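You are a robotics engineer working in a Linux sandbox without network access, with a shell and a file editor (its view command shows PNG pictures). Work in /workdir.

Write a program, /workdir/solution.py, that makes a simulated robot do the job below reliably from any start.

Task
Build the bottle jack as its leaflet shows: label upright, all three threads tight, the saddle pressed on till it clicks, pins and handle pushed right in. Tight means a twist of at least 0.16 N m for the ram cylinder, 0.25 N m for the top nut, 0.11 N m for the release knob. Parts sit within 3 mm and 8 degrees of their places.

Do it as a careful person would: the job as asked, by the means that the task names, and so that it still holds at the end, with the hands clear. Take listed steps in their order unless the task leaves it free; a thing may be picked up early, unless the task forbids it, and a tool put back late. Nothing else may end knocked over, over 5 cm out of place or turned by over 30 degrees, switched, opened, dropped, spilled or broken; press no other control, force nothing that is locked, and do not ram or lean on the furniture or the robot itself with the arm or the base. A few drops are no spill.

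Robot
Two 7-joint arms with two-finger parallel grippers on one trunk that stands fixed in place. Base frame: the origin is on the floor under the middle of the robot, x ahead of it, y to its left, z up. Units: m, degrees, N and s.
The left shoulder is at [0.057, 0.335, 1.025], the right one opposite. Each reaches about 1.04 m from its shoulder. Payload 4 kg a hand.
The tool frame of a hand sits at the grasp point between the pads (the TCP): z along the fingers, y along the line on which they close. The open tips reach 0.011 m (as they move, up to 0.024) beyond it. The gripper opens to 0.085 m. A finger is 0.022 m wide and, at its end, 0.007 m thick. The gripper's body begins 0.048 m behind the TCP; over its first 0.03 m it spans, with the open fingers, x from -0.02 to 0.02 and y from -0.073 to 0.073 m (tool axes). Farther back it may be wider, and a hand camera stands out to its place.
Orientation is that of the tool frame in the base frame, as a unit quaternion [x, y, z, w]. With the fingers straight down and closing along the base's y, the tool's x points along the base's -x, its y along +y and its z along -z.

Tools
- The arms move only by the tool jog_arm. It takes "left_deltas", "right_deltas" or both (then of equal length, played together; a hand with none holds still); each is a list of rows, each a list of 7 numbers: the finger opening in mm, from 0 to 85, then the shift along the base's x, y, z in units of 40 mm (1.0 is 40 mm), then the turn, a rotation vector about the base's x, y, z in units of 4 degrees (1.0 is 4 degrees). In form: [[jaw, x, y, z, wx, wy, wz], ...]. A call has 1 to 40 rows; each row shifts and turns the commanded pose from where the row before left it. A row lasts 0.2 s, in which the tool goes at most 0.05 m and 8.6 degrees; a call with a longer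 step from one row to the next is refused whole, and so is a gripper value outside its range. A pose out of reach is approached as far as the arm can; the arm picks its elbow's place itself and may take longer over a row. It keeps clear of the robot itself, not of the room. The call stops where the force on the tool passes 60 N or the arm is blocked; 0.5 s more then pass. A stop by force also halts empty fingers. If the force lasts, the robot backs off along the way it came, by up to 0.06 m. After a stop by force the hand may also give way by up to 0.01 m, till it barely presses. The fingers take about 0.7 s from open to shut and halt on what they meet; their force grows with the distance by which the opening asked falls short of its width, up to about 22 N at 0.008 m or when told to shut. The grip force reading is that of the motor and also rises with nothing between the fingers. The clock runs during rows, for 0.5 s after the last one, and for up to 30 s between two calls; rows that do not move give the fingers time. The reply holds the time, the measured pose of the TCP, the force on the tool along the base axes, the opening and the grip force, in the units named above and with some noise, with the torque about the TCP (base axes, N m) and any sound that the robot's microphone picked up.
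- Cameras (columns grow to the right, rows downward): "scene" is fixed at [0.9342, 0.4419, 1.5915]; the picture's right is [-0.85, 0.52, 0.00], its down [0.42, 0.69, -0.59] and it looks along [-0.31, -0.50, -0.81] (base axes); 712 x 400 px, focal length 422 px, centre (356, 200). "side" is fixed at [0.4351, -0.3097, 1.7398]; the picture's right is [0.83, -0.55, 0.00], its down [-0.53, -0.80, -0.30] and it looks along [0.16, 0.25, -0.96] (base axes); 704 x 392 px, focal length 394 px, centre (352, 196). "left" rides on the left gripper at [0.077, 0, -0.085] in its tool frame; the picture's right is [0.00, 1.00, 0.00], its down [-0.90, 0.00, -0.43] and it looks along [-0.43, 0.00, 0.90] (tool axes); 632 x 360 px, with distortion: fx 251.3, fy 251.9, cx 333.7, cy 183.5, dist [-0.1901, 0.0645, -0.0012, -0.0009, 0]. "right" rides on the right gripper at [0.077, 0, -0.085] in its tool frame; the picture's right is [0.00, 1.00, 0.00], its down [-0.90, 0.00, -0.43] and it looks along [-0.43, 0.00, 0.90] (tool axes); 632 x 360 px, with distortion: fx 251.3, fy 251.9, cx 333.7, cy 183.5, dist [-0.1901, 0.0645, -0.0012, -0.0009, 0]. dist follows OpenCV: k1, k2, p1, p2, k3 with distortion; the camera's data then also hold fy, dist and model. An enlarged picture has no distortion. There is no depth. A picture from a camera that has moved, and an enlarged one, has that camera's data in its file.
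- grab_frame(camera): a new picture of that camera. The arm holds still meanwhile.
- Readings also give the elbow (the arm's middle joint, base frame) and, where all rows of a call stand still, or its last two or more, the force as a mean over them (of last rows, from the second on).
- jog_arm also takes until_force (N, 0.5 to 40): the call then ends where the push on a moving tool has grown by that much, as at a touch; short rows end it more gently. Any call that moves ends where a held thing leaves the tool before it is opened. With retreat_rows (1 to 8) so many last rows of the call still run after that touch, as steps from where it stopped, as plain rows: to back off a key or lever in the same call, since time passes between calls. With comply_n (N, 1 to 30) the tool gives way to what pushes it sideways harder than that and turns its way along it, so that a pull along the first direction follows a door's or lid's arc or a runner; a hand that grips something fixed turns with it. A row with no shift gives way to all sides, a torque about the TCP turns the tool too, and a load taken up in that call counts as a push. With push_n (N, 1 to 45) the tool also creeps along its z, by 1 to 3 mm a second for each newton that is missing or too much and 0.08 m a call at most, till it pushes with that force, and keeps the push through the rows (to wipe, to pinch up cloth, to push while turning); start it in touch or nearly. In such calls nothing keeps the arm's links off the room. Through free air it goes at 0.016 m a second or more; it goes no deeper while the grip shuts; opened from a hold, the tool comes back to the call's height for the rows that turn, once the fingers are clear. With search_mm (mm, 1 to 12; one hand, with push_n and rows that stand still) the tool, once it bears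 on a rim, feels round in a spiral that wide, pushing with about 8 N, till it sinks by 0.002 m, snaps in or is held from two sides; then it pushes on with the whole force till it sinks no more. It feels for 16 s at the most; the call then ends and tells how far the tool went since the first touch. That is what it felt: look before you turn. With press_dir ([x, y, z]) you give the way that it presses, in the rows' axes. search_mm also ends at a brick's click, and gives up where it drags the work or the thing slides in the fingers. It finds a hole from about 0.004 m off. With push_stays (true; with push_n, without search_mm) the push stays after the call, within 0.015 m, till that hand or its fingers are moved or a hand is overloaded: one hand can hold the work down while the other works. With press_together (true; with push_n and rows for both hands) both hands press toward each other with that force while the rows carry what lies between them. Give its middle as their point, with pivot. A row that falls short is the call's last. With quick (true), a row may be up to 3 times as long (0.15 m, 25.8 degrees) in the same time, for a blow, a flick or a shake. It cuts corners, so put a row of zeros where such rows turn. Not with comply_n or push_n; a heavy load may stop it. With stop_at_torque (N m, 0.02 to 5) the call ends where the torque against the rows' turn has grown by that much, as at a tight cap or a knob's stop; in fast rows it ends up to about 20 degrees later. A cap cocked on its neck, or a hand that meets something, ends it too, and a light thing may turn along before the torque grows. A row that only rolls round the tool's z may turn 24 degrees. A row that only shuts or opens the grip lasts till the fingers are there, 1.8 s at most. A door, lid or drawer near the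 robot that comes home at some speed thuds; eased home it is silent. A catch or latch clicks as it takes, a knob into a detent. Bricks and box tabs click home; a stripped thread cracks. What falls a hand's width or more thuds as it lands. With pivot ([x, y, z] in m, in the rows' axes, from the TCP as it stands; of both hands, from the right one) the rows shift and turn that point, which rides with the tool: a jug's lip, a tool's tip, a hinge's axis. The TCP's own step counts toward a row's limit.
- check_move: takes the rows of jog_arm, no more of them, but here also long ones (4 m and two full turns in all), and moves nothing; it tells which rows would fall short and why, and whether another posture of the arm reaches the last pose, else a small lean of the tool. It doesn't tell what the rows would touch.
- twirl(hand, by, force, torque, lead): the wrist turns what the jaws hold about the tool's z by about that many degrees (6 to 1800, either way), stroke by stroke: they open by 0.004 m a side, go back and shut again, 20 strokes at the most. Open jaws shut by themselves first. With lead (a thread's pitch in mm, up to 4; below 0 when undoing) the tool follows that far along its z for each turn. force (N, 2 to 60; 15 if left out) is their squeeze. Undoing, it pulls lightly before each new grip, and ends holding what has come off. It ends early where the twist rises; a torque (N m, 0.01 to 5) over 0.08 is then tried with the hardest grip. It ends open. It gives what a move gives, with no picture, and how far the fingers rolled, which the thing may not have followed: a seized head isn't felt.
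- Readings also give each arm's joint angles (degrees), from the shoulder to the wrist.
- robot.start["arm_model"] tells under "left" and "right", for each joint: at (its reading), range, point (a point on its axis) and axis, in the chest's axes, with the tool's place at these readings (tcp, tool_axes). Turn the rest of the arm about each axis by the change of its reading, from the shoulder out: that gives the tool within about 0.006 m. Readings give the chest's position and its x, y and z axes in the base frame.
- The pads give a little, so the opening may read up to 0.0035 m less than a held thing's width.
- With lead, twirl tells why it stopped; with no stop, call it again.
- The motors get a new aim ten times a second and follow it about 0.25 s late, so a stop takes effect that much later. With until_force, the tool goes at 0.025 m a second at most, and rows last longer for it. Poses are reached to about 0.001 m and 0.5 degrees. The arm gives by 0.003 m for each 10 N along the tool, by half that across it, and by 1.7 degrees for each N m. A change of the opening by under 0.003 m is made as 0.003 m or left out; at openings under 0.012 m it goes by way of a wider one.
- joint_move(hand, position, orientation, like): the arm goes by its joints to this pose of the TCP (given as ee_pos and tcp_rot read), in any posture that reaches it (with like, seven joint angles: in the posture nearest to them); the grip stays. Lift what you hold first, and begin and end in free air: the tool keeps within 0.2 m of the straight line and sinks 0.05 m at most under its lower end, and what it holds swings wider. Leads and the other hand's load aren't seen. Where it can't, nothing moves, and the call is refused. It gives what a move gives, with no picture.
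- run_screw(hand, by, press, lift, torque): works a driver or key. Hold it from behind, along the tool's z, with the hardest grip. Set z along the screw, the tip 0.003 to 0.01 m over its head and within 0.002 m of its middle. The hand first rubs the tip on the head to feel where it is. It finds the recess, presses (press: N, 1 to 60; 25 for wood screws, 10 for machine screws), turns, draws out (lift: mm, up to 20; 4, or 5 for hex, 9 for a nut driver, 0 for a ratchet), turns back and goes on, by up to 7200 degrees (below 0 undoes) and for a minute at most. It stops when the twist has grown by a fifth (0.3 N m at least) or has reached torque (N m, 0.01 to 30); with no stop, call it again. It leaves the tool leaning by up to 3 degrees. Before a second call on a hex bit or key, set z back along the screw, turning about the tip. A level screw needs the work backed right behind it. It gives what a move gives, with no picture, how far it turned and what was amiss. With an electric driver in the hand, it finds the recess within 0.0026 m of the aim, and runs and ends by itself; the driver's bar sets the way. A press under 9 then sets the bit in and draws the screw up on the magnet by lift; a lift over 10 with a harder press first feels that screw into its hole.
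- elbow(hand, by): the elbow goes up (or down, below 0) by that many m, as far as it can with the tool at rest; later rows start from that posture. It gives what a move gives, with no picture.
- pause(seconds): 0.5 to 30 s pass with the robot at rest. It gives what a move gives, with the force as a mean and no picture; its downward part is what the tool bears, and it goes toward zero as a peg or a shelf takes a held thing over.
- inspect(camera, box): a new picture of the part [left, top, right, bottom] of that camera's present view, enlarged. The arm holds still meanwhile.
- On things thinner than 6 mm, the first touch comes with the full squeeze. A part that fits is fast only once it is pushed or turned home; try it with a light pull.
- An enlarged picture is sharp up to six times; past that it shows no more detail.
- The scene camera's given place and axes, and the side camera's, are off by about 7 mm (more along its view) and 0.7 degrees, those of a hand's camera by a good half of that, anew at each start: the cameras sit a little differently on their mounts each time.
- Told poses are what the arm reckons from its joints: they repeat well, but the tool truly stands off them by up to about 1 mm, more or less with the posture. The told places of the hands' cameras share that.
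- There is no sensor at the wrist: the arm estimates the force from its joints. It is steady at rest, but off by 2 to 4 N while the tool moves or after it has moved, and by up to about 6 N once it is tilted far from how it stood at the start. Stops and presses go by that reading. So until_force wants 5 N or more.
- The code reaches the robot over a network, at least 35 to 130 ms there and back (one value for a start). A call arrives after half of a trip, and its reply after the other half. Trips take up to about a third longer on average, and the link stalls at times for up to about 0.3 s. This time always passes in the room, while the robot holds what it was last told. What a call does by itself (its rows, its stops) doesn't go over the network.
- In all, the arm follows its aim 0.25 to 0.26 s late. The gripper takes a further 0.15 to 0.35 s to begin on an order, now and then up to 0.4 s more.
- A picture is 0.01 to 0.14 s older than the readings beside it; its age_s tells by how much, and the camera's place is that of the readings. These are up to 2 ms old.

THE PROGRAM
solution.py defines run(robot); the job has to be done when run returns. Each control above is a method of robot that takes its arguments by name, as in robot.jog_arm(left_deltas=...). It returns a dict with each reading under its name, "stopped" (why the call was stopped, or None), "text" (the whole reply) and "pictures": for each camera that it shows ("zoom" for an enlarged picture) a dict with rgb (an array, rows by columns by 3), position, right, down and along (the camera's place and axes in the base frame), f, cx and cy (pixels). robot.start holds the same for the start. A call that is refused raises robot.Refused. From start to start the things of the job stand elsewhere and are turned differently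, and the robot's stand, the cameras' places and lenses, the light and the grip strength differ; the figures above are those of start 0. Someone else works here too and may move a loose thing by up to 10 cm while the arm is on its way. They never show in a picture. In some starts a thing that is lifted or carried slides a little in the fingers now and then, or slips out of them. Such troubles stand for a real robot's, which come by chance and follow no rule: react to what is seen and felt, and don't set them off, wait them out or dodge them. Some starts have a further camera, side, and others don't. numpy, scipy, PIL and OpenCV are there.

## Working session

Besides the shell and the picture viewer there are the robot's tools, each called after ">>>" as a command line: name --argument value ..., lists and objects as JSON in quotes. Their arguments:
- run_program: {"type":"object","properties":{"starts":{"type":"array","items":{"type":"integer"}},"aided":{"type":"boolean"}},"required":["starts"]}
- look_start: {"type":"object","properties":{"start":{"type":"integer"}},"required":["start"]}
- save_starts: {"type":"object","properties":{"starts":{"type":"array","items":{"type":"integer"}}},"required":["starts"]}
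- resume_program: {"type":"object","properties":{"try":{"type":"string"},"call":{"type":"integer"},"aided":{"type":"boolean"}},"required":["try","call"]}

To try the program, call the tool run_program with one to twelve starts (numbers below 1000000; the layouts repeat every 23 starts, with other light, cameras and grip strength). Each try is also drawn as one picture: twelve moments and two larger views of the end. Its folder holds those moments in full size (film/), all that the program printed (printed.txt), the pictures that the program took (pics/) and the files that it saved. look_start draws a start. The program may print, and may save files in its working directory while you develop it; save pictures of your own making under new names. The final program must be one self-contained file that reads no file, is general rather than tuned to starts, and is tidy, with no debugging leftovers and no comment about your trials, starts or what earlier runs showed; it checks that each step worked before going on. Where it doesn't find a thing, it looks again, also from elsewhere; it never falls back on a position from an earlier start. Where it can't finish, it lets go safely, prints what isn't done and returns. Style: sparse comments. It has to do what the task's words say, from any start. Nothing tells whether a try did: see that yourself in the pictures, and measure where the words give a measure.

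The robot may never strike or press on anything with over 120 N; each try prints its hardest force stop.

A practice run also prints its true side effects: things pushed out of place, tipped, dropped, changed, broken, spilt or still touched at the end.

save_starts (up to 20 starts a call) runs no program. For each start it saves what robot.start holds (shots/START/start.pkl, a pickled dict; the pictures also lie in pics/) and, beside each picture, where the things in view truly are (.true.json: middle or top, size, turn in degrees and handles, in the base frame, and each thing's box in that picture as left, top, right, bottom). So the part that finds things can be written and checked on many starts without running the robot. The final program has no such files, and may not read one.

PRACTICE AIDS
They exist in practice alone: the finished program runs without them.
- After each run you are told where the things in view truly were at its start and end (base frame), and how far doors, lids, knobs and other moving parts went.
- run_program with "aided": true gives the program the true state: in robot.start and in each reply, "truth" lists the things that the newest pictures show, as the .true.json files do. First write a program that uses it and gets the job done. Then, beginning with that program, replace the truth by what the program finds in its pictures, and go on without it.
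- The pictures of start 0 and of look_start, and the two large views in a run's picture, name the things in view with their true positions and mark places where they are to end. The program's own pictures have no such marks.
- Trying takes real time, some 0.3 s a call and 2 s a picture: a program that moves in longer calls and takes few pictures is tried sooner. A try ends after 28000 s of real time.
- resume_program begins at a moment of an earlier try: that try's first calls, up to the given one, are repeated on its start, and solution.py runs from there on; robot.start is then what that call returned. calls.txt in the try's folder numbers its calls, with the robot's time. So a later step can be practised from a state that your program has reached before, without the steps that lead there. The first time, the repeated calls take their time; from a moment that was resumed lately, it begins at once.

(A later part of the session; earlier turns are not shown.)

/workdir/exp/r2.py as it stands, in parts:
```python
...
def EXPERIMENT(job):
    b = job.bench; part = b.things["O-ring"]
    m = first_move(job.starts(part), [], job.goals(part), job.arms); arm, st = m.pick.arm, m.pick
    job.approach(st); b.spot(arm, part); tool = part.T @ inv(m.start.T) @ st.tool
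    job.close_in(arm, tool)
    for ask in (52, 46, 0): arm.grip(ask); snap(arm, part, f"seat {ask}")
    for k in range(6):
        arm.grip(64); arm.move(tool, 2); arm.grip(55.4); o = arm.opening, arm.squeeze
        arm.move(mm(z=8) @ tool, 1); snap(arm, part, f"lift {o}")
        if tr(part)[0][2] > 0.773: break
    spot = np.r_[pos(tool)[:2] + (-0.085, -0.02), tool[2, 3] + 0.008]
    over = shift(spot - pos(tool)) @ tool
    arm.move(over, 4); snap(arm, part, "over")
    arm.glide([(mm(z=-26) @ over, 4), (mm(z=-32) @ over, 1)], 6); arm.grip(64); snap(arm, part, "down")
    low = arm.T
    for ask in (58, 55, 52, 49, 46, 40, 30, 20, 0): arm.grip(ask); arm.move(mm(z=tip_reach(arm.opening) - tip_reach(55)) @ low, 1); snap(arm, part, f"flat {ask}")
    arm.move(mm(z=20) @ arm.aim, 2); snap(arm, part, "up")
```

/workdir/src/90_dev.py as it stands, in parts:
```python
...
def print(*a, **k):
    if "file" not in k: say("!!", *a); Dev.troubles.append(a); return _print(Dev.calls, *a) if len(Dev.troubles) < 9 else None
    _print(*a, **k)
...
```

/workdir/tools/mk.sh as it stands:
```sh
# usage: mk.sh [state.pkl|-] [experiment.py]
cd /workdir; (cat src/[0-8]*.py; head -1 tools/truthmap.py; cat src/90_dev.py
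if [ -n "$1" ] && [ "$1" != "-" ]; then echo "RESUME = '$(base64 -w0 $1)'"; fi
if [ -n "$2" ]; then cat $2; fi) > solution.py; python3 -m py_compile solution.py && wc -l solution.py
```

```bash
cd /workdir && cat src/20_vision.py src/50_plan.py; cat exp/rings.py; ls runs | tail -12
```

```text
# ---------------------------------------------------------------- pictures

GREY, RED, YELLOW, BLUE = range(4)


def direction(normals):
    return np.round(np.arctan2(normals[:, 1], normals[:, 0]) * 12 / np.pi).astype(int) % 12


def camera_pose(picture):
    return frame(picture["position"], picture["down"], picture["along"])


class View:
    """An undistorted picture with its camera's pose and the solids that stand in its way."""

    def __init__(self, picture, T, screens=(), white=None):
        self.rgb, self.white = picture["rgb"], white
        self.f, self.centre = picture["f"], np.array([picture["cx"], picture["cy"]]) - 0.5
        self.T, self.screens = T, list(screens)
        self.size = np.array(self.rgb.shape[1::-1])
        self.blank = np.zeros(self.rgb.shape[:2], bool)
        self.levels, self.stacks = {}, {}

    @property
    def eye(self):
        return self.T[:3, 3]

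    def project(self, points):
        c = (points - self.eye) @ self.T[:3, :3]
        depth = np.maximum(c[..., 2], 0.01)
        return c[..., :2] / depth[..., None] * self.f + self.centre, depth

    def inside(self, uv, border=3):
        column, row = np.clip(uv, 0, self.size - 1).astype(int).T
        return ((uv > border) & (uv < self.size - 1 - border)).all(-1) & ~self.blank[row, column]

    def colours(self, points):
        uv = self.project(points)[0].astype(np.float32).reshape(len(points), -1, 2)
        rgb = cv2.remap(self.rgb, uv, None, cv2.INTER_LINEAR, borderMode=cv2.BORDER_REPLICATE)
        return rgb.reshape(points.shape).astype(float)

    def tints(self, points):
        r, g, b = ((self.colours(points) + 10) / self.white).T
        return np.select([r > 1.6 * g, r > 1.45 * b, b > 1.35 * r], [RED, YELLOW, BLUE], GREY)

    def neutral(self):
        pixels = self.rgb[::4, ::4][~self.blank[::4, ::4]] + 10.0
        order = np.argsort(pixels[:, 0] / pixels[:, 2])
        return np.median(pixels[order[len(order) // 10:len(order) // 3]], axis=0)

    def slopes(self, level):
        """Slopes of log brightness in each colour at half size per level, in units of the picture's grain."""
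        if level not in self.levels:
            image = self.rgb.astype(np.float32)
            for _ in range(level):
                image = cv2.pyrDown(image)
            image = np.log(cv2.GaussianBlur(image, (0, 0), 0.6 if level else 1.0) + 30)
            gx, gy = (cv2.Sobel(image, cv2.CV_32F, k, 1 - k, scale=0.125) for k in (1, 0))
            grain = max(np.percentile(np.sqrt((gx * gx + gy * gy).sum(2)), 35), 0.003)
            self.levels[level] = gx / grain, gy / grain
        return self.levels[level]

    def outlines(self, level):
        """For each of twelve directions, how much an edge stands out near each pixel."""
        if level not in self.stacks:
            gx, gy = self.slopes(level)
            xx, xy, yy = (gx * gx).sum(2), (gx * gy).sum(2), (gy * gy).sum(2)
            layers = []
            for a in np.radians(np.arange(0, 180, 15)):
                across = np.maximum(xx * np.cos(a) ** 2 + xy * np.sin(2 * a) + yy * np.sin(a) ** 2, 0)
                clean = np.maximum(np.sqrt(across) - 1.5 * np.sqrt(np.maximum(xx + yy - across, 0)), 0) ** 2
                near = cv2.dilate((clean / (clean + 9)).astype(np.float32), np.ones((3, 3)))
                layers.append(np.pad(near - 0.7 * cv2.GaussianBlur(near, (0, 0), 6), 1))
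            self.stacks[level] = np.array(layers)
        return self.stacks[level]

    def claim(self, shape, T, others):
        """Takes the edges of a known thing out of the search for the others."""
        uv, normal, _, _, inside = self.lay(T, shape.seen(T, self.eye, others))
        stack = self.outlines(1)
        layers, (columns, rows) = direction(normal[inside]), np.round(uv[inside] / 2).astype(int).T + 1
        for k, i, j in product((-1, 0, 1), range(-2, 3), range(-2, 3)):
            stack[(layers + k) % 12, rows + i, columns + j] = 0

    def lay(self, T, edges):
        """Where the edges fall in the picture: points, normals, depths and weights, and which fall inside."""
        at = apply(T, edges.at)
        uv, depth = self.project(at)
        tangent = self.project(at + edges.along @ T[:3, :3].T * 1e-4)[0] - uv
        foreshortening = np.minimum(np.linalg.norm(tangent, axis=1) * depth / self.f / 1e-4, 1)
        normal = unit(tangent)[:, ::-1] * (1, -1)
        return uv, normal, depth, edges.weight * foreshortening, self.inside(uv) & (depth > 0.02)

    def search(self, uv, normal, spread):
        """The offset along each normal to the edge that the picture shows near it, and how sure that is."""
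        level = int(np.clip(np.log2(max(spread, 1) / 1.8), 0, 3))
        scale = 2 ** level
        spread = max(spread / scale, 1.1)
        steps = np.arange(-int(2.5 * spread) - 2, int(2.5 * spread) + 3)
        line = uv[:, None] / scale + normal[:, None] * steps[:, None]
        tangent = (normal[:, ::-1] * (1, -1))[:, None]
        gx, gy = (sum(cv2.remap(g, (line + k * tangent).astype(np.float32), None, cv2.INTER_LINEAR)
                      for k in (-1.5, 0, 1.5)) / 3 for g in self.slopes(level))
        nx, ny = normal[:, None, None, 0], normal[:, None, None, 1]
        across = np.linalg.norm(gx * nx + gy * ny, axis=2)
        lengthwise = np.linalg.norm(gy * nx - gx * ny, axis=2)[:, 1:-1]
        a, b, c = across[:, :-2], across[:, 1:-1], across[:, 2:]
        offset = steps[1:-1] + np.clip(0.5 * (c - a) / np.maximum(2 * b - a - c, 1e-6), -0.5, 0.5)
        clean = np.maximum(b - 1.5 * lengthwise, 0) * (b >= a) * (b > c)
        strength = clean ** 2 / (clean ** 2 + 9)
        near = strength * np.exp(-0.5 * (offset / spread) ** 2)
        pull = near * np.sqrt(clean)
        return scale * (pull * offset).sum(1) / (pull.sum(1) + 1e-9), near.max(1)


Fit = namedtuple("Fit", "T score length")
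COARSE = (4, 2.5, 1.5, 0.8, 0.45, 0.3)
FINE = (1.5, 0.8, 0.45, 0.3)


def match(view, T, edges, spread):
    """For each edge sample: how a small motion of the shape shifts it, how far off it is, its weight and sureness."""
    uv, normal, depth, weight, inside = view.lay(T, edges)
    if inside.sum() < 4:
        return np.zeros((0, 6)), np.zeros(0), np.zeros(0), np.zeros(0)
    uv, normal, depth, weight, at = (a[inside] for a in (uv, normal, depth, weight, edges.at))
    offset, sure = view.search(uv, normal, spread * view.f / np.median(depth))
    pull = np.c_[normal, -(normal * (uv - view.centre)).sum(1) / view.f] @ view.T[:3, :3].T @ T[:3, :3]
    return np.c_[pull, np.cross(at, pull)], offset * depth / view.f, weight, sure


def solve(measure, T, give, spreads):
    """Moves T, held to its start by give, till the matches that measure(T, spread) lists agree."""
    start, spring = T, give @ adjoint(T)
    stiffness = spring.T @ spring
    for spread in np.repeat(spreads, 3) * MM:
        J, off, weight, sure = map(np.concatenate, zip(*measure(T, spread)))
        w = weight * sure / (6 * MM * spread ** 2)
        H = J.T @ (J * w[:, None]) + stiffness
        T = T @ from_twist(np.linalg.solve(H, J.T @ (w * off) - stiffness @ twist_of(inv(start) @ T)))
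    overall, floor = weight @ sure / (weight.sum() + 5 * MM), np.eye(3) * (0.02 * weight.sum() + MM)
    found, expected = (J[:, :3].T @ (J[:, :3] * w[:, None]) for w in (weight * sure, weight))
    weakest = np.linalg.eigvals(np.linalg.solve(expected + floor, found + overall * floor)).real.min()
    return Fit(T, float(overall + weakest) / 2, float(weight.sum()))


def fit(shape, T, views, give, others=(), spreads=COARSE):
    shown = {}

    def measure(T, spread):
        if spread not in shown:
            shown[spread] = [shape.seen(T, v.eye, [*v.screens, *others], 600) for v in views]
        return [match(v, T, edges, spread) for v, edges in zip(views, shown[spread])]
    return solve(measure, T, give, spreads)


def mosaic(views, low, high, level, pixel=0.8 * MM):
    """Joins pictures taken from one spot into one that looks straight down on the area from low to high."""
    eye = views[0].eye
    grid = np.stack(np.meshgrid(np.arange(high[1], low[1], -pixel), np.arange(high[0], low[0], -pixel)), -1)
    points = np.dstack([grid[..., ::-1], np.full(grid.shape[:2], level)]).astype(np.float32)
    total, weights = np.zeros(points.shape, np.float32), np.zeros(points.shape[:2], np.float32)
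    for view in views:
        uv = view.project(points)[0].astype(np.float32)
        weight = np.clip(np.minimum(uv, view.size - 1 - uv).min(2), 0, 40) ** 2 * view.f ** 2
        total += cv2.remap(view.rgb, uv, None, cv2.INTER_LINEAR) * weight[..., None]
        weights += weight
    picture = {"rgb": (total / np.maximum(weights, 1e-9)[..., None]).astype(np.uint8), "f": (eye[2] - level) / pixel,
               "cx": (high[1] - eye[1]) / pixel + 0.5, "cy": (high[0] - eye[0]) / pixel + 0.5}
    view = View(picture, frame(eye, -X, -Z), views[0].screens)
    view.blank = cv2.dilate((weights == 0).astype(np.uint8), np.ones((7, 7))) > 0
    return view


def vote(shape, T, view, xs, ys, level):
    """How well the edges of a mosaic bear out the shape at T, shifted by each of xs and each of ys."""
    edges = shape.seen(T, view.eye, count=72)
    uv, normal, depth, weight, _ = view.lay(T, edges)
    stack, scale = view.outlines(level), 2 ** level
    rows, columns = (np.clip(np.round((uv[:, [k]] - np.outer(view.f / depth, steps)) / scale) + 1, 0, size - 1).astype(int)
                     for k, steps, size in zip((1, 0), (xs, ys), stack.shape[1:]))
    index = ((direction(normal)[:, None] * stack.shape[1] + rows) * stack.shape[2])[:, :, None] + columns[:, None]
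    return np.tensordot(weight / (weight.sum() + 1e-9), stack.take(index), 1)


def hunt(shape, rests, views, low, high, count=8):
    """The likeliest poses of the shape between low and high; each rest is a pose and how far to turn it."""
    level = 2 if shape.radius > 0.1 else 1
    step, found, best = 1.2 * MM * 2 ** level, [], []
    cells = np.ceil((np.array(high) - low) / (0.35 if level == 2 else 0.19)).astype(int)
    xs, ys = (np.array_split(np.arange(a, b, step), n) for a, b, n in zip(low, high, cells))
    for rest, span in rests:
        width = np.linalg.norm(apply(rest, shape.hull)[:, :2], axis=1).max()
        for yaw in np.linspace(0, span, int(np.radians(span) * width / (2 * step)) + 1, endpoint=False):
            for x, y in product(xs, ys):
                T = shift(x.mean(), y.mean()) @ turn(Z, yaw) @ rest
                votes = sum(vote(shape, T, view, x - x.mean(), y - y.mean(), level) for view in views)
                for _ in range(2):
                    i, j = np.unravel_index(votes.argmax(), votes.shape)
                    found.append((votes[i, j], shift(x[i] - x.mean(), y[j] - y.mean()) @ T))
                    votes[max(i - 5, 0):i + 6, max(j - 5, 0):j + 6] = -1
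    for _, T in sorted(found, key=lambda f: -f[0])[:600]:
        if len(best) < count and all(norm(apply(T - B, shape.centre)) > 12 * MM or apart(T, B)[1] > 20 for B in best):
            best.append(T)
    return best


# ---------------------------------------------------------------- planning

BACK = 40
HOVER = 12
Stance = namedtuple("Stance", "cost arm hold tool look postures")


def gaps(points, poses, solids, reach):
    """For each pose of the tool, how much room these points have to spare."""
    world = points[:, :3] @ poses[:, :3, :3].transpose(0, 2, 1) + poses[:, None, :3, 3]
    return (clearance(world, solids, reach + points[:, 3].max()) - points[:, 3]).min(1)


class Site:
    """A pose T at which to take hold of a part or let go of it, over a top at level, with the way out for the part.
    The target of a site on the jack is the point that the hand's camera has to see past the part."""

    def __init__(self, part, T, out, level, solids, toll=0.0, target=None, grips=None, sweep=0, lean=EYE):
        self.part, self.T, self.out, self.level, self.solids, self.toll = part, T @ lean, out, level, solids, toll
        self.target, self.grips, self.sweep, self.lean = target, grips or part.grips, sweep, lean
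        self.estimates, self.stances = {}, {}

    def estimate(self, arm):
        """The cost of each hold at each spin, going by tilt, reach, balance and the top alone."""
        if arm not in self.estimates:
            grips, linkage = self.grips, arm.linkage
            tools = self.T @ grips.tools
            tilt = np.degrees(np.arccos(np.clip(-tools[..., 2, 2], -1, 1)))
            wrist = linkage.wrist(tools)
            reach = np.max([np.linalg.norm(wrist + way, axis=-1) for way in (0, self.out, -BACK * MM * tools[..., :3, 2])], 0)
            lever = ((grips.spots - self.part.middle) @ self.T[:3, :3].T * np.cross(tools[..., :3, 1], Z)).sum(-1)
            lever = np.abs(lever) / (self.part.overhang * MM) * self.out.any()
            cost = grips.costs + (tilt / 55) ** 2 + (np.maximum(reach - 0.68, 0) / 0.035) ** 3 + lever ** 2
            cost += (np.maximum(-arm.side * wrist[..., 1] - 0.35, 0) / 0.15) ** 2
            ok = (tilt < 76) & (lever < 1.5)
            if self.target is not None:
                cost += 2 * np.maximum(tools[..., :3, 0] @ self.T[:3, 2], 0)
            elif self.out.any():
                ok &= np.abs(tools[..., 2, 1]) < 0.27
                cost += 4 * np.abs(tools[..., 2, 1])
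            ok &= (reach < linkage.FARTHEST) & (np.linalg.norm(wrist, axis=-1) > linkage.NEAREST)
            corners, up = grips.corners[np.nonzero(ok)[1]], tools[ok][:, None, 2]
            ok[ok] = ((corners[..., :3] * up[..., :3]).sum(-1) + up[..., 3] - corners[..., 3]).min(1, initial=9) > self.level
            self.estimates[arm] = np.where(ok, cost, np.inf).astype(np.float32)
        return self.estimates[arm]

    def stance(self, arm, index):
        """The best way for that arm to take that hold here, with all obstacles and its joints' limits weighed."""
        if (arm, index) not in self.stances:
            costs, best = self.estimate(arm)[:, index], Stance(np.inf, *[None] * 5)
            for spin in np.argsort(costs):
                if costs[spin] + 0.3 >= best.cost:
                    break
                found = self.weigh(arm, self.grips.holds[index], self.T @ self.grips.tools[spin, index], costs[spin])
                best = found if found and found.cost < best.cost else best
            self.stances[arm, index] = best
        return self.stances[arm, index]

    def weigh(self, arm, hold, tool, cost):
        near = [tool @ turn(Z, a) for a in np.linspace(0, self.sweep, 1 + abs(self.sweep) // 15)]
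        near += [tool @ mm(z=-d) for d in (BACK / 2, BACK)]
        points = hand_points(round(hold.width + hold.gap), False)
        spare = gaps(points, np.array(near), self.solids, 6 * MM).min()
        shut = gaps(hand_points(round(hold.width), False), tool[None], self.solids, 6 * MM)[0]
        if spare < 0 or self.out.any() and shut < (-0.9 if self.part.soft else 0.5) * MM:
            return None
        look = self.lookout(hold, tool)
        away = [shift(self.out / 2) @ tool, shift(self.out) @ tool, look] if self.out.any() else []
        if away and gaps(hand_points(round(hold.width), True), np.array(away), self.solids, MM).min() < 0:
            return None
        postures, strain = arm.linkage.postures(np.array([near[-1], *near[:-2], *away]))
        if len(postures):
            bones = arm.linkage.bones(arm.linkage.forward(postures.reshape(-1, 7))[1]).reshape(len(postures), -1, 3)
            apart_from = clearance(bones, arm.partner.bulk(arm.partner.home), 0.12) - 0.025
            free = np.min([clearance(bones, self.solids, 0.1), bones[..., 2] - TABLE, apart_from], (0, 2)) > 0.075
            postures, strain = postures[free], strain[free]
        if not len(postures) or arm.linkage.reach(look) > arm.linkage.FARTHEST:
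            return None
        high = points[apply(tool, points[:, :3])[:, 2] > self.level + 9 * MM]
        crowding = max(1 - gaps(high, tool[None], self.solids, 6 * MM)[0] / (6 * MM), 0)
        return Stance(cost + crowding + strain.min() / 2, arm, hold, tool, look, postures[strain < strain.min() + 0.7])

    def lookout(self, hold, tool):
        """Where the hand waits with the part: at the end of the way out, or beside it so that the target shows."""
        hover = shift(self.out) @ tool
        if self.target is None:
            return hover
        axis = self.T[:3, 2]
        aside = unit(np.cross(axis, np.cross(axis, tool[:3, 0])))
        screens = [s.moved(hover) for s in gripper(round(hold.width))[0]] + self.part.shape.placed(shift(self.out) @ self.T)
        offsets = np.r_[np.outer((0, 12, 24, 36), aside), np.outer((26, -26), np.cross(axis, aside))] * MM
        seen = ~hidden(self.target - offsets - aside * 3 * MM, pos(hover @ MOUNT), screens)
        return shift(offsets[seen.argmax()]) @ hover

    def best(self, arms):
        """The best stance here over all holds."""
        choices = sorted((cost, k, index) for k, arm in enumerate(arms) for index, cost in enumerate(self.estimate(arm).min(0)))
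        best = Stance(np.inf, *[None] * 5)
        for cost, k, index in choices:
            if cost + 0.3 >= best.cost:
                break
            best = min(best, self.stance(arms[k], index), key=lambda stance: stance.cost)
        return best


Move = namedtuple("Move", "total start end pick place")


def first_move(starts, stops, goals, arms):
    """The first move of the cheapest chain of up to three that takes a part from a start over stops to a goal."""
    sites = starts + stops + goals
    costs = np.array([[site.estimate(arm).min(0) + 0.5 for arm in arms] for site in sites])
    shape, costs = costs.shape[1:], costs.reshape(len(sites), -1)
    tolls, known = np.array([site.toll for site in sites]), set()
    for _ in range(2500):
        at, legs, ends = np.where(np.arange(len(sites)) < len(starts), tolls, np.inf), [], []
        for _ in range(3 if stops else 1):
            taken = at[:, None] + costs
            given = taken.min(0) + costs
            at = given.min(1) + tolls
            legs.append((taken.argmin(0), given.argmin(1)))
            ends.append(at[-len(goals):].copy())
            at[:len(starts)] = at[-len(goals):] = np.inf
        last, goal = np.unravel_index(np.argmin(ends), np.shape(ends))
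        if ends[last][goal] == np.inf:
            return None
        site, chain = len(sites) - len(goals) + goal, []
        for came, holds in legs[last::-1]:
            chain += [(site, holds[site]), (came[holds[site]], holds[site])]
            site = chain[-1][0]

        def stance(site, hold):
            k, index = np.unravel_index(hold, shape)
            return sites[site].stance(arms[k], index)
        fresh = [link for link in [chain[0], *chain[:0:-1]] if link not in known]
        if not fresh:
            return Move(ends[last][goal], sites[chain[-1][0]], sites[chain[-2][0]], stance(*chain[-1]), stance(*chain[-2]))
        known.add(fresh[0])
        costs[fresh[0]] = stance(*fresh[0]).cost
    return None


def find_route(arm, targets, solids):
    """Postures that take the arm, and what it holds, to one of the target postures clear of everything."""
    linkage, points = arm.linkage, hand_points(round(arm.opening), True)
    if arm.load:
        points = np.r_[points, np.c_[apply(arm.held, arm.load.shape.hull[::3]), 0 * arm.load.shape.hull[::3, 0]]]
    solids = solids + [block(-700, 700, -900, 900, -100, 0, shift(0.9, 0, TABLE))]
    targets = sorted(targets, key=lambda q: np.abs(q - arm.q).max() + np.abs(q - arm.q).sum() / 3)

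    def passes(a, b, ends, spare, ramp):
        tools, joints, _ = linkage.forward(np.linspace(a, b, int(np.abs(b - a).max() / 2.5) + 2))
        gone = np.abs(tools[:, None] - ends)[..., :3, :].max(2) @ (0.04, 0.04, 0.04, 1)
        need = np.minimum((spare + ramp * gone).min(1), 25 * MM)
        bones = linkage.bones(joints)
        return ((linkage.reach(tools) < 0.733).all() and (bones[:, -1, 0] > 0.12).all()
                and clearance(bones, solids, 0.1).min() > 0.06 and (gaps(points, tools, solids, 25 * MM) >= need).all())

    def lifted(q, rise, back):
        tool = linkage.forward(q)[0][0]
        inward = -unit(linkage.wrist(tool) * (1, 1, 0)) * (linkage.reach(tool) > 0.62)
        return linkage.raised(q, rise * unit(Z + inward / 3 - back * tool[:3, 2]))

    rng = np.random.default_rng(0)
    rises = [(0, 0), (0.06, 0), (0, 0.06), (0.06, 0.06), (0.12, 0.06), (0.06, 0.12), (0.14, 0.14), (0.22, 0.22)]
    for k, (first, second) in enumerate(rises + list(rng.uniform(0.03, 0.25, (60, 2)))):
        for q, back in product(targets[:2], (0, 4)):
            ends = linkage.forward([arm.q, q])[0]
            spare = np.minimum(gaps(points, ends, solids, 25 * MM) * 0.6, 25 * MM) - MM
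            vias = [lifted(end, rise, back) for end, rise in ((arm.q, first), (q, second)) if rise]
            if k >= len(rises):
                vias.insert(1, lifted(np.mean(vias, axis=0) + rng.normal(0, 12, 7), 0.1, 0))
            if all(passes(a, b, ends, spare, 3 / (15 + k)) for a, b in zip([arm.q, *vias], [*vias, q])):
                return [*vias, q]
    raise Trouble(f"there is no clear way for the {arm.name} arm")
def EXPERIMENT(job):
    b = job.bench; job.prepare(); job.survey(b.parts[0])
    for name, asks in (("O-ring", (54.2, 54.7, 55.2)), ("wiper ring", (31.7, 32.2, 32.7))):
        part = b.things[name]; res = {a: "" for a in asks}
        for ask in asks * 4:
            try:
                m = first_move(job.starts(part), [], job.goals(part), job.arms); arm = m.pick.arm
                st = m.pick._replace(hold=m.pick.hold._replace(ask=ask))
                if not job.take(part, m.start, st): res[ask] += "x"; continue
                low = arm.aim @ mm(z=28); o = arm.opening
                job.swing(arm, m.place.postures[:, -1], m.place.look); job.swing(arm, st.postures[:, -1], st.look)
                ok = b.spot_load(arm, arm.shoot(apply(arm.T @ arm.held, part.shape.hull), 14))
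                res[ask] += f" {o:.1f}" + ("" if ok else "LOST")
                if not ok: arm.load = None; break
                tool = m.start.T @ inv(arm.held); arm.glide([(mm(z=8) @ tool, 5), (mm(z=0.5) @ tool, 1.5)], 7); job.let_go(arm); part.T = m.start.T
            except Trouble as t:
                res[ask] += f" ({t})"; arm.load = None; break
        _print(name, res)
040_start14
041_start14
042_start14
043_start14
044_start14
045_start0
045_start14
046_start0
047_start4
048_start11
048_start4
048_start8
```

```bash
cd /workdir && grep -v identify runs/048_start8/log.txt | cut -c1-210 | head -70; ls runs/048_start8
```

```text
   7     5 calibrate left True [-3.9 -1.5 -0.2] [ 0.13  0.02 -0.11]
  14    10 calibrate right True [0.5 0.9 5.2] [-0.13 -0.19  0.25]
  62    36   label -90 True True
  68    36 survey 60s missing []
  80    95  spot O-ring s0.89/0.89x1 moved [ 1.2  0.  -0.3] e[-0.4 -0.3  0.2] y-96 t0
  82    99   squeeze [(54.2, 56.1, 5.3)] F [-1.2 -0.7  0.1] off [ 0.2 -0.1  0.2]
  83   101    jog_arm stopped in row 7 (left hand): the held thing left the tool; the commanded pose is now the  [] [[-1.2, 0.4, -2.1]]
  85   102   load O-ring True s0.08/0.52x14 slid [ 0.1 -0.1 16.6] [-0.   7.4 -0. ] e[ 0.8 -0.2  1. ] y-97 t0
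  92   117   load O-ring True s0.33/0.61x14 slid [-1.1 -0.2 12.2] [ 0.  -2.7  0.1] e[-1.4  0.6 -0.8] y-97 t0
  93   119   let go at [-133.2  146.5    7.9] F [0.3 0.3 2.1]
  97   124  spot O-ring s0.88/0.88x1 moved [ 1.1  0.2 -0.4] e[ 0.5 -0.1  0.1] y-97 t0
  99   128   squeeze [(54.7, 56.1, 2.2)] F [-2.1 -1.2  2.5] off [ 0.1 -0.3  0.8]
 101   130   load O-ring False s0.04/0.15x14 slid [0. 0. 0.] [0. 0. 0.] e[-0.7 -0.4 28.2] y-97 t0
 104   132  spot O-ring s0.88/0.88x1 moved [ 0.1  0.1 -0.1] e[-0.4  0.  -0. ] y-97 t0
 106   136   squeeze [(55.2, 56.1, 1.9)] F [-1.4 -0.2  1.1] off [-0.2  0.2 -0.1]
 108   138   load O-ring False s0.04/0.15x14 slid [0. 0. 0.] [0. 0. 0.] e[ 0.   0.5 29. ] y-97 t0
 115   150  spot O-ring s0.9/0.9x1 moved [-0.6  1.  -0.2] e[-0.   1.  -0.2] y-97 t0
 117   154   squeeze [(54.2, 56.4, 5.0)] F [-1.4  0.2  0.1] off [-0.4  0.1  0.4]
 118   154    jog_arm stopped in row 3 (left hand): the held thing left the tool; the commanded pose is now the  [] [[-0.9, -0.9, -2.9]]
 120   156   load O-ring True s0.43/0.9x2 slid [ 0.1 -0.   3.7] [0.1 0.4 0. ] e[-0.3  1.1  0.2] y-97 t0
 121   158    joint_move stopped (left hand): the held thing left the tool; the commanded pose is now the measured  [] []
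 131   177  spot wiper ring s0.86/0.86x1 moved [ 0.7 -0.2 -0.1] e[-0.4 -0.7  0.5] y-96 t0
 133   181   squeeze [(31.7, 33.3, 4.9)] F [-1.5 -0.2  0.9] off [ 0.1 -0.2 -0.1]
 135   183   load wiper ring False s0.05/0.16x14 slid [0. 0. 0.] [0. 0. 0.] e[-1.3 -1.3 29.4] y-96 t0
 138   187  spot wiper ring s0.87/0.87x1 moved [ 0.4 -0.2 -0.1] e[-1.  -0.9  0.4] y-96 t0
 140   191   squeeze [(32.2, 32.7, 1.0)] F [0.5 0.2 1.5] off [ 0.5  0.1 -0.1]
 142   193   load wiper ring True s0.43/0.76x2 slid [-0.8 -0.   5. ] [ 0.3 -0.9 -0. ] e[-1.  -0.4 -0.4] y-96 t1
 151   205   load wiper ring True s0.79/0.79x2 slid [-0.  0.  0.] [ 0.1 -0.   0. ] e[ 0.  -0.  -0.7] y-96 t1
 152   208   let go at [-110.5  239.4 -117.5] F [-0.1 -2.3  0. ]
 156   212  spot wiper ring s0.88/0.88x1 moved [-0.4 -0.4 -0.1] e[-0.8 -0.1  0.4] y-96 t0
 158   215   squeeze [(32.7, 32.7, 0.1)] F [ 1.2 -1.3  2.6] off [-0.1  0.3  0.4]
 160   218   load wiper ring True s0.76/0.8x2 slid [-0.7  0.   2. ] [-0.  -1.2  0. ] e[-0.9  0.6 -1.3] y-96 t0
 169   229   load wiper ring True s0.8/0.8x1 slid [ 0.2 -0.   0.2] [-0.   0.2 -0. ] e[-0.2 -0.2 -0.7] y-96 t1
 170   232   let go at [-111.   239.2 -117.1] F [ 0.5 -0.3  1.7]
 174   236  spot wiper ring s0.87/0.87x1 moved [-0.6 -0.4 -0.1] e[-1.1 -0.1  0.4] y-96 t0
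 176   240   squeeze [(31.7, 32.7, 3.2)] F [0.9 0.1 1.9] off [0.2 0.1 0.4]
 178   242   load wiper ring True s0.46/0.81x2 slid [-2.1  0.1  6.1] [ 0.2 -2.7 -0. ] e[-0.7  2.1 -3.4] y-96 t1
 187   254   load wiper ring False s0.07/0.2x14 slid [0. 0. 0.] [0. 0. 0.] e[-113.2  242.6   22.7] y-68 t153
calls.txt
film
film.png
log.txt
pics
printed.txt
rec.pkl
solution.py
state_14.pkl
```

```bash
cd /workdir && sed -i 's/b = job.bench; part = b.things\["O-ring"\]/b = job.bench; job.prepare(); job.survey(b.parts[0]); part = b.things["O-ring"]/' exp/r2.py && sh tools/mk.sh - exp/r2.py; cat tools/rec.py
```

```text
2052 solution.py
import sys,os
sys.path.insert(0,'/workdir/tools')
from dev import *
class Rec:
    def __init__(s,run):
        s.dir=sorted(glob.glob('/workdir/runs/*_start*'))[-1] if run=='-' else glob.glob(f'/workdir/runs/{run}*')[0]
        s.rec=pickle.load(open(s.dir+'/rec.pkl','rb'))
        fs=sorted(glob.glob(s.dir+'/pics/*_zoom.png'),key=lambda f:int(os.path.basename(f).split('_')[0]))
        s.shots=[r for r in s.rec if r['kind']=='shot']
        if len(fs)!=len(s.shots): print('count',len(fs),len(s.shots))
        for r,f in zip(s.shots[::-1],fs[::-1]): r['file']=f
        s.by={r['call']:r for r in s.shots}
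    def view(s,call):
        r=s.by[call]; pads,body=gripper(int(round(r['opening'])))
        v=View(dict(rgb=np.array(Image.open(r['file']).convert('RGB')),f=r['f'],cx=r['centre'][0]+.5,cy=r['centre'][1]+.5),r['T'],[x.moved(r['tool']) for x in pads+body[:-3]],r['white'])
        v.tool=r['tool']; v.truth=r['truth']; return v
    def bench(s,call):
        b=Bench()
        r=[r for r in s.rec if 'state' in r and r['call']<=call][-1]
        for n,(T,f) in r['state'].items(): b.things[n].T,b.things[n].fitted=T,f
        b.origin=b.base.T; return b
    def sheet(s,calls,nc=3):
        ims=[]
        for c in calls:
            c=min(s.by,key=lambda k:abs(k-c)); ims.append(overlay(s.view(c),[],text=str(c)))
        sheet(ims,nc)
if __name__=='__main__':
    Rec(sys.argv[1]).sheet([int(a) for a in sys.argv[2:]],min(3,len(sys.argv)-2))
def mosaics(R,call):
    out=[]; pads,body=gripper(85)
    for r in [r for r in R.rec if r['kind']=='mosaic' and r['call']<=call][-2:]:
        rgb=cv2.imdecode(r['png'],1); v=View(dict(rgb=rgb,f=r['f'],cx=r['centre'][0]+.5,cy=r['centre'][1]+.5),r['T'],[x.moved(r['tool']) for x in pads+body[:-3]],r['white'])
        v.blank=np.unpackbits(r['blank'])[:rgb.shape[0]*rgb.shape[1]].reshape(rgb.shape[:2])>0; out.append(v)
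    return out
```

>>> run_program --starts '[8]' --aided true

```text
start 8: the program ran to its end; ended at 142 s after 126 calls; force stops 0; side effects: bj ring is still touched; picture: runs/049_start8/film.png
truly, at the start (base frame, m): tank o-ring middle [0.465, 0.191, 0.769], turned -96.0 degrees; oil tank middle [0.696, -0.006, 0.79], turned -179.0 degrees; jack ram middle [0.575, 0.276, 0.82], turned -96.0 degrees; wiper ring middle [0.487, 0.284, 0.769], turned -96.0 degrees; pump plunger middle [0.6, -0.177, 0.786], turned -88.0 degrees; pump lever middle [0.407, -0.05, 0.753], turned -65.0 degrees; clevis pin middle [0.479, -0.185, 0.775], turned -88.0 degrees; clevis pin middle [0.481, -0.243, 0.775], turned -88.0 degrees; jack handle middle [0.566, -0.309, 0.778], turned 2.0 degrees; ram cylinder middle [0.647, 0.382, 0.756], turned -12.0 degrees; top nut middle [0.557, 0.185, 0.771], turned -96.0 degrees; jack saddle middle [0.623, -0.107, 0.75], turned -88.0 degrees; release knob middle [0.68, -0.077, 0.753], turned -46.0 degrees; jack parts board middle [0.564, -0.244, 0.759], turned -88.0 degrees; jack base middle [0.589, 0.01, 0.788], turned -90.0 degrees; paste tin middle [0.559, 0.476, 0.749], turned -90.0 degrees
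truly, at the end (base frame, m): tank o-ring middle [0.388, 0.194, 0.762], turned -100.0 degrees; oil tank middle [0.696, -0.006, 0.79], turned -179.0 degrees; jack ram middle [0.575, 0.276, 0.82], turned -96.0 degrees; wiper ring middle [0.487, 0.284, 0.769], turned -96.0 degrees; pump plunger middle [0.6, -0.177, 0.786], turned -88.0 degrees; pump lever middle [0.407, -0.05, 0.753], turned -65.0 degrees; clevis pin middle [0.479, -0.185, 0.775], turned -88.0 degrees; clevis pin middle [0.481, -0.243, 0.775], turned -88.0 degrees; jack handle middle [0.566, -0.309, 0.778], turned 2.0 degrees; ram cylinder middle [0.647, 0.382, 0.756], turned -12.0 degrees; top nut middle [0.557, 0.185, 0.771], turned -96.0 degrees; jack saddle middle [0.623, -0.107, 0.75], turned -88.0 degrees; release knob middle [0.68, -0.077, 0.753], turned -46.0 degrees; jack parts board middle [0.561, 0.225, 0.755], turned -96.0 degrees; jack base middle [0.589, 0.01, 0.788], turned -90.0 degrees; o-ring carton middle [0.459, 0.476, 0.75], turned -4.0 degrees
83 seat 52 o56.1 g15.2 z782.6 [-0.1  0.3  1.3] ([0.465, 0.191, 0.769], [0.058, 0.058, 0.006], 0) 
85 seat 46 o56.1 g38.2 z782.6 [0.1 0.3 1.6] ([0.465, 0.191, 0.769], [0.058, 0.058, 0.006], 0) 
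87 seat 0 o56.1 g38.4 z782.6 [0.1 0.5 1.7] ([0.465, 0.191, 0.769], [0.058, 0.058, 0.006], 0) 
92 lift (56.099999999999994, 1.6) o56.1 g0.9 z790.6 [-0.1 -0.1 -2.1] ([0.465, 0.191, 0.776], [0.058, 0.058, 0.006], 4) 
94 over o56.1 g1.0 z790.1 [ 0.3  0.8 -0.9] ([0.379, 0.17, 0.776], [0.058, 0.058, 0.006], 4) 
97 down o63.9 g0.1 z759.6 [-0.1 -0.8  1.5] ([0.379, 0.171, 0.742], [0.058, 0.058, 0.006], 0) 
100 flat 58 o57.9 g0.3 z759.1 [ 0.  -0.7  2.2] ([0.379, 0.171, 0.742], [0.058, 0.058, 0.006], 0) 
103 flat 55 o56.1 g0.0 z759.5 [-0.9 -0.4  1. ] ([0.379, 0.171, 0.742], [0.058, 0.058, 0.006], 0) 
106 flat 52 o51.3 g0.5 z760.4 [-1.  -1.1 -0.7] ([0.379, 0.171, 0.742], [0.058, 0.058, 0.006], 0) 
109 flat 49 o48.9 g1.0 z760.9 [-0.9 -1.4 -0.7] ([0.379, 0.171, 0.742], [0.058, 0.058, 0.006], 0) 
112 flat 46 o46.5 g1.0 z761.4 [-1.  -1.3 -1.7] ([0.379, 0.171, 0.742], [0.058, 0.058, 0.006], 0) 
115 flat 40 o42.0 g0.2 z762.3 [-1.  -1.3 -2.9] ([0.379, 0.171, 0.742], [0.058, 0.058, 0.006], 0) 
118 flat 30 o30.3 g2.5 z763.2 [-0.8 -1.5  0.2] ([0.379, 0.171, 0.743], [0.058, 0.058, 0.006], 3) 
121 flat 20 o20.1 g0.1 z763.7 [-0.1 -0.5  0.6] ([0.387, 0.187, 0.742], [0.058, 0.058, 0.006], 0) 
124 flat 0 o6.3 g39.0 z764.2 [-0.3  0.   0.5] ([0.388, 0.194, 0.742], [0.058, 0.058, 0.006], 0) 
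126 up o6.3 g38.6 z783.6 [-1.6 -0.1 -1.4] ([0.388, 0.194, 0.762], [0.058, 0.058, 0.006], 0) 
done 0 calls 126 clock 142 real 140
```

```bash
cd /workdir && export OMP_NUM_THREADS=1 OPENBLAS_NUM_THREADS=1; python3 tools/rec.py 049_start8 83 87 92 97 106 112 115 118 121 124 126 94; python3 -c "
from PIL import Image; print(Image.open('/tmp/m.png').size)"
```

```text
(1896, 1428)
```

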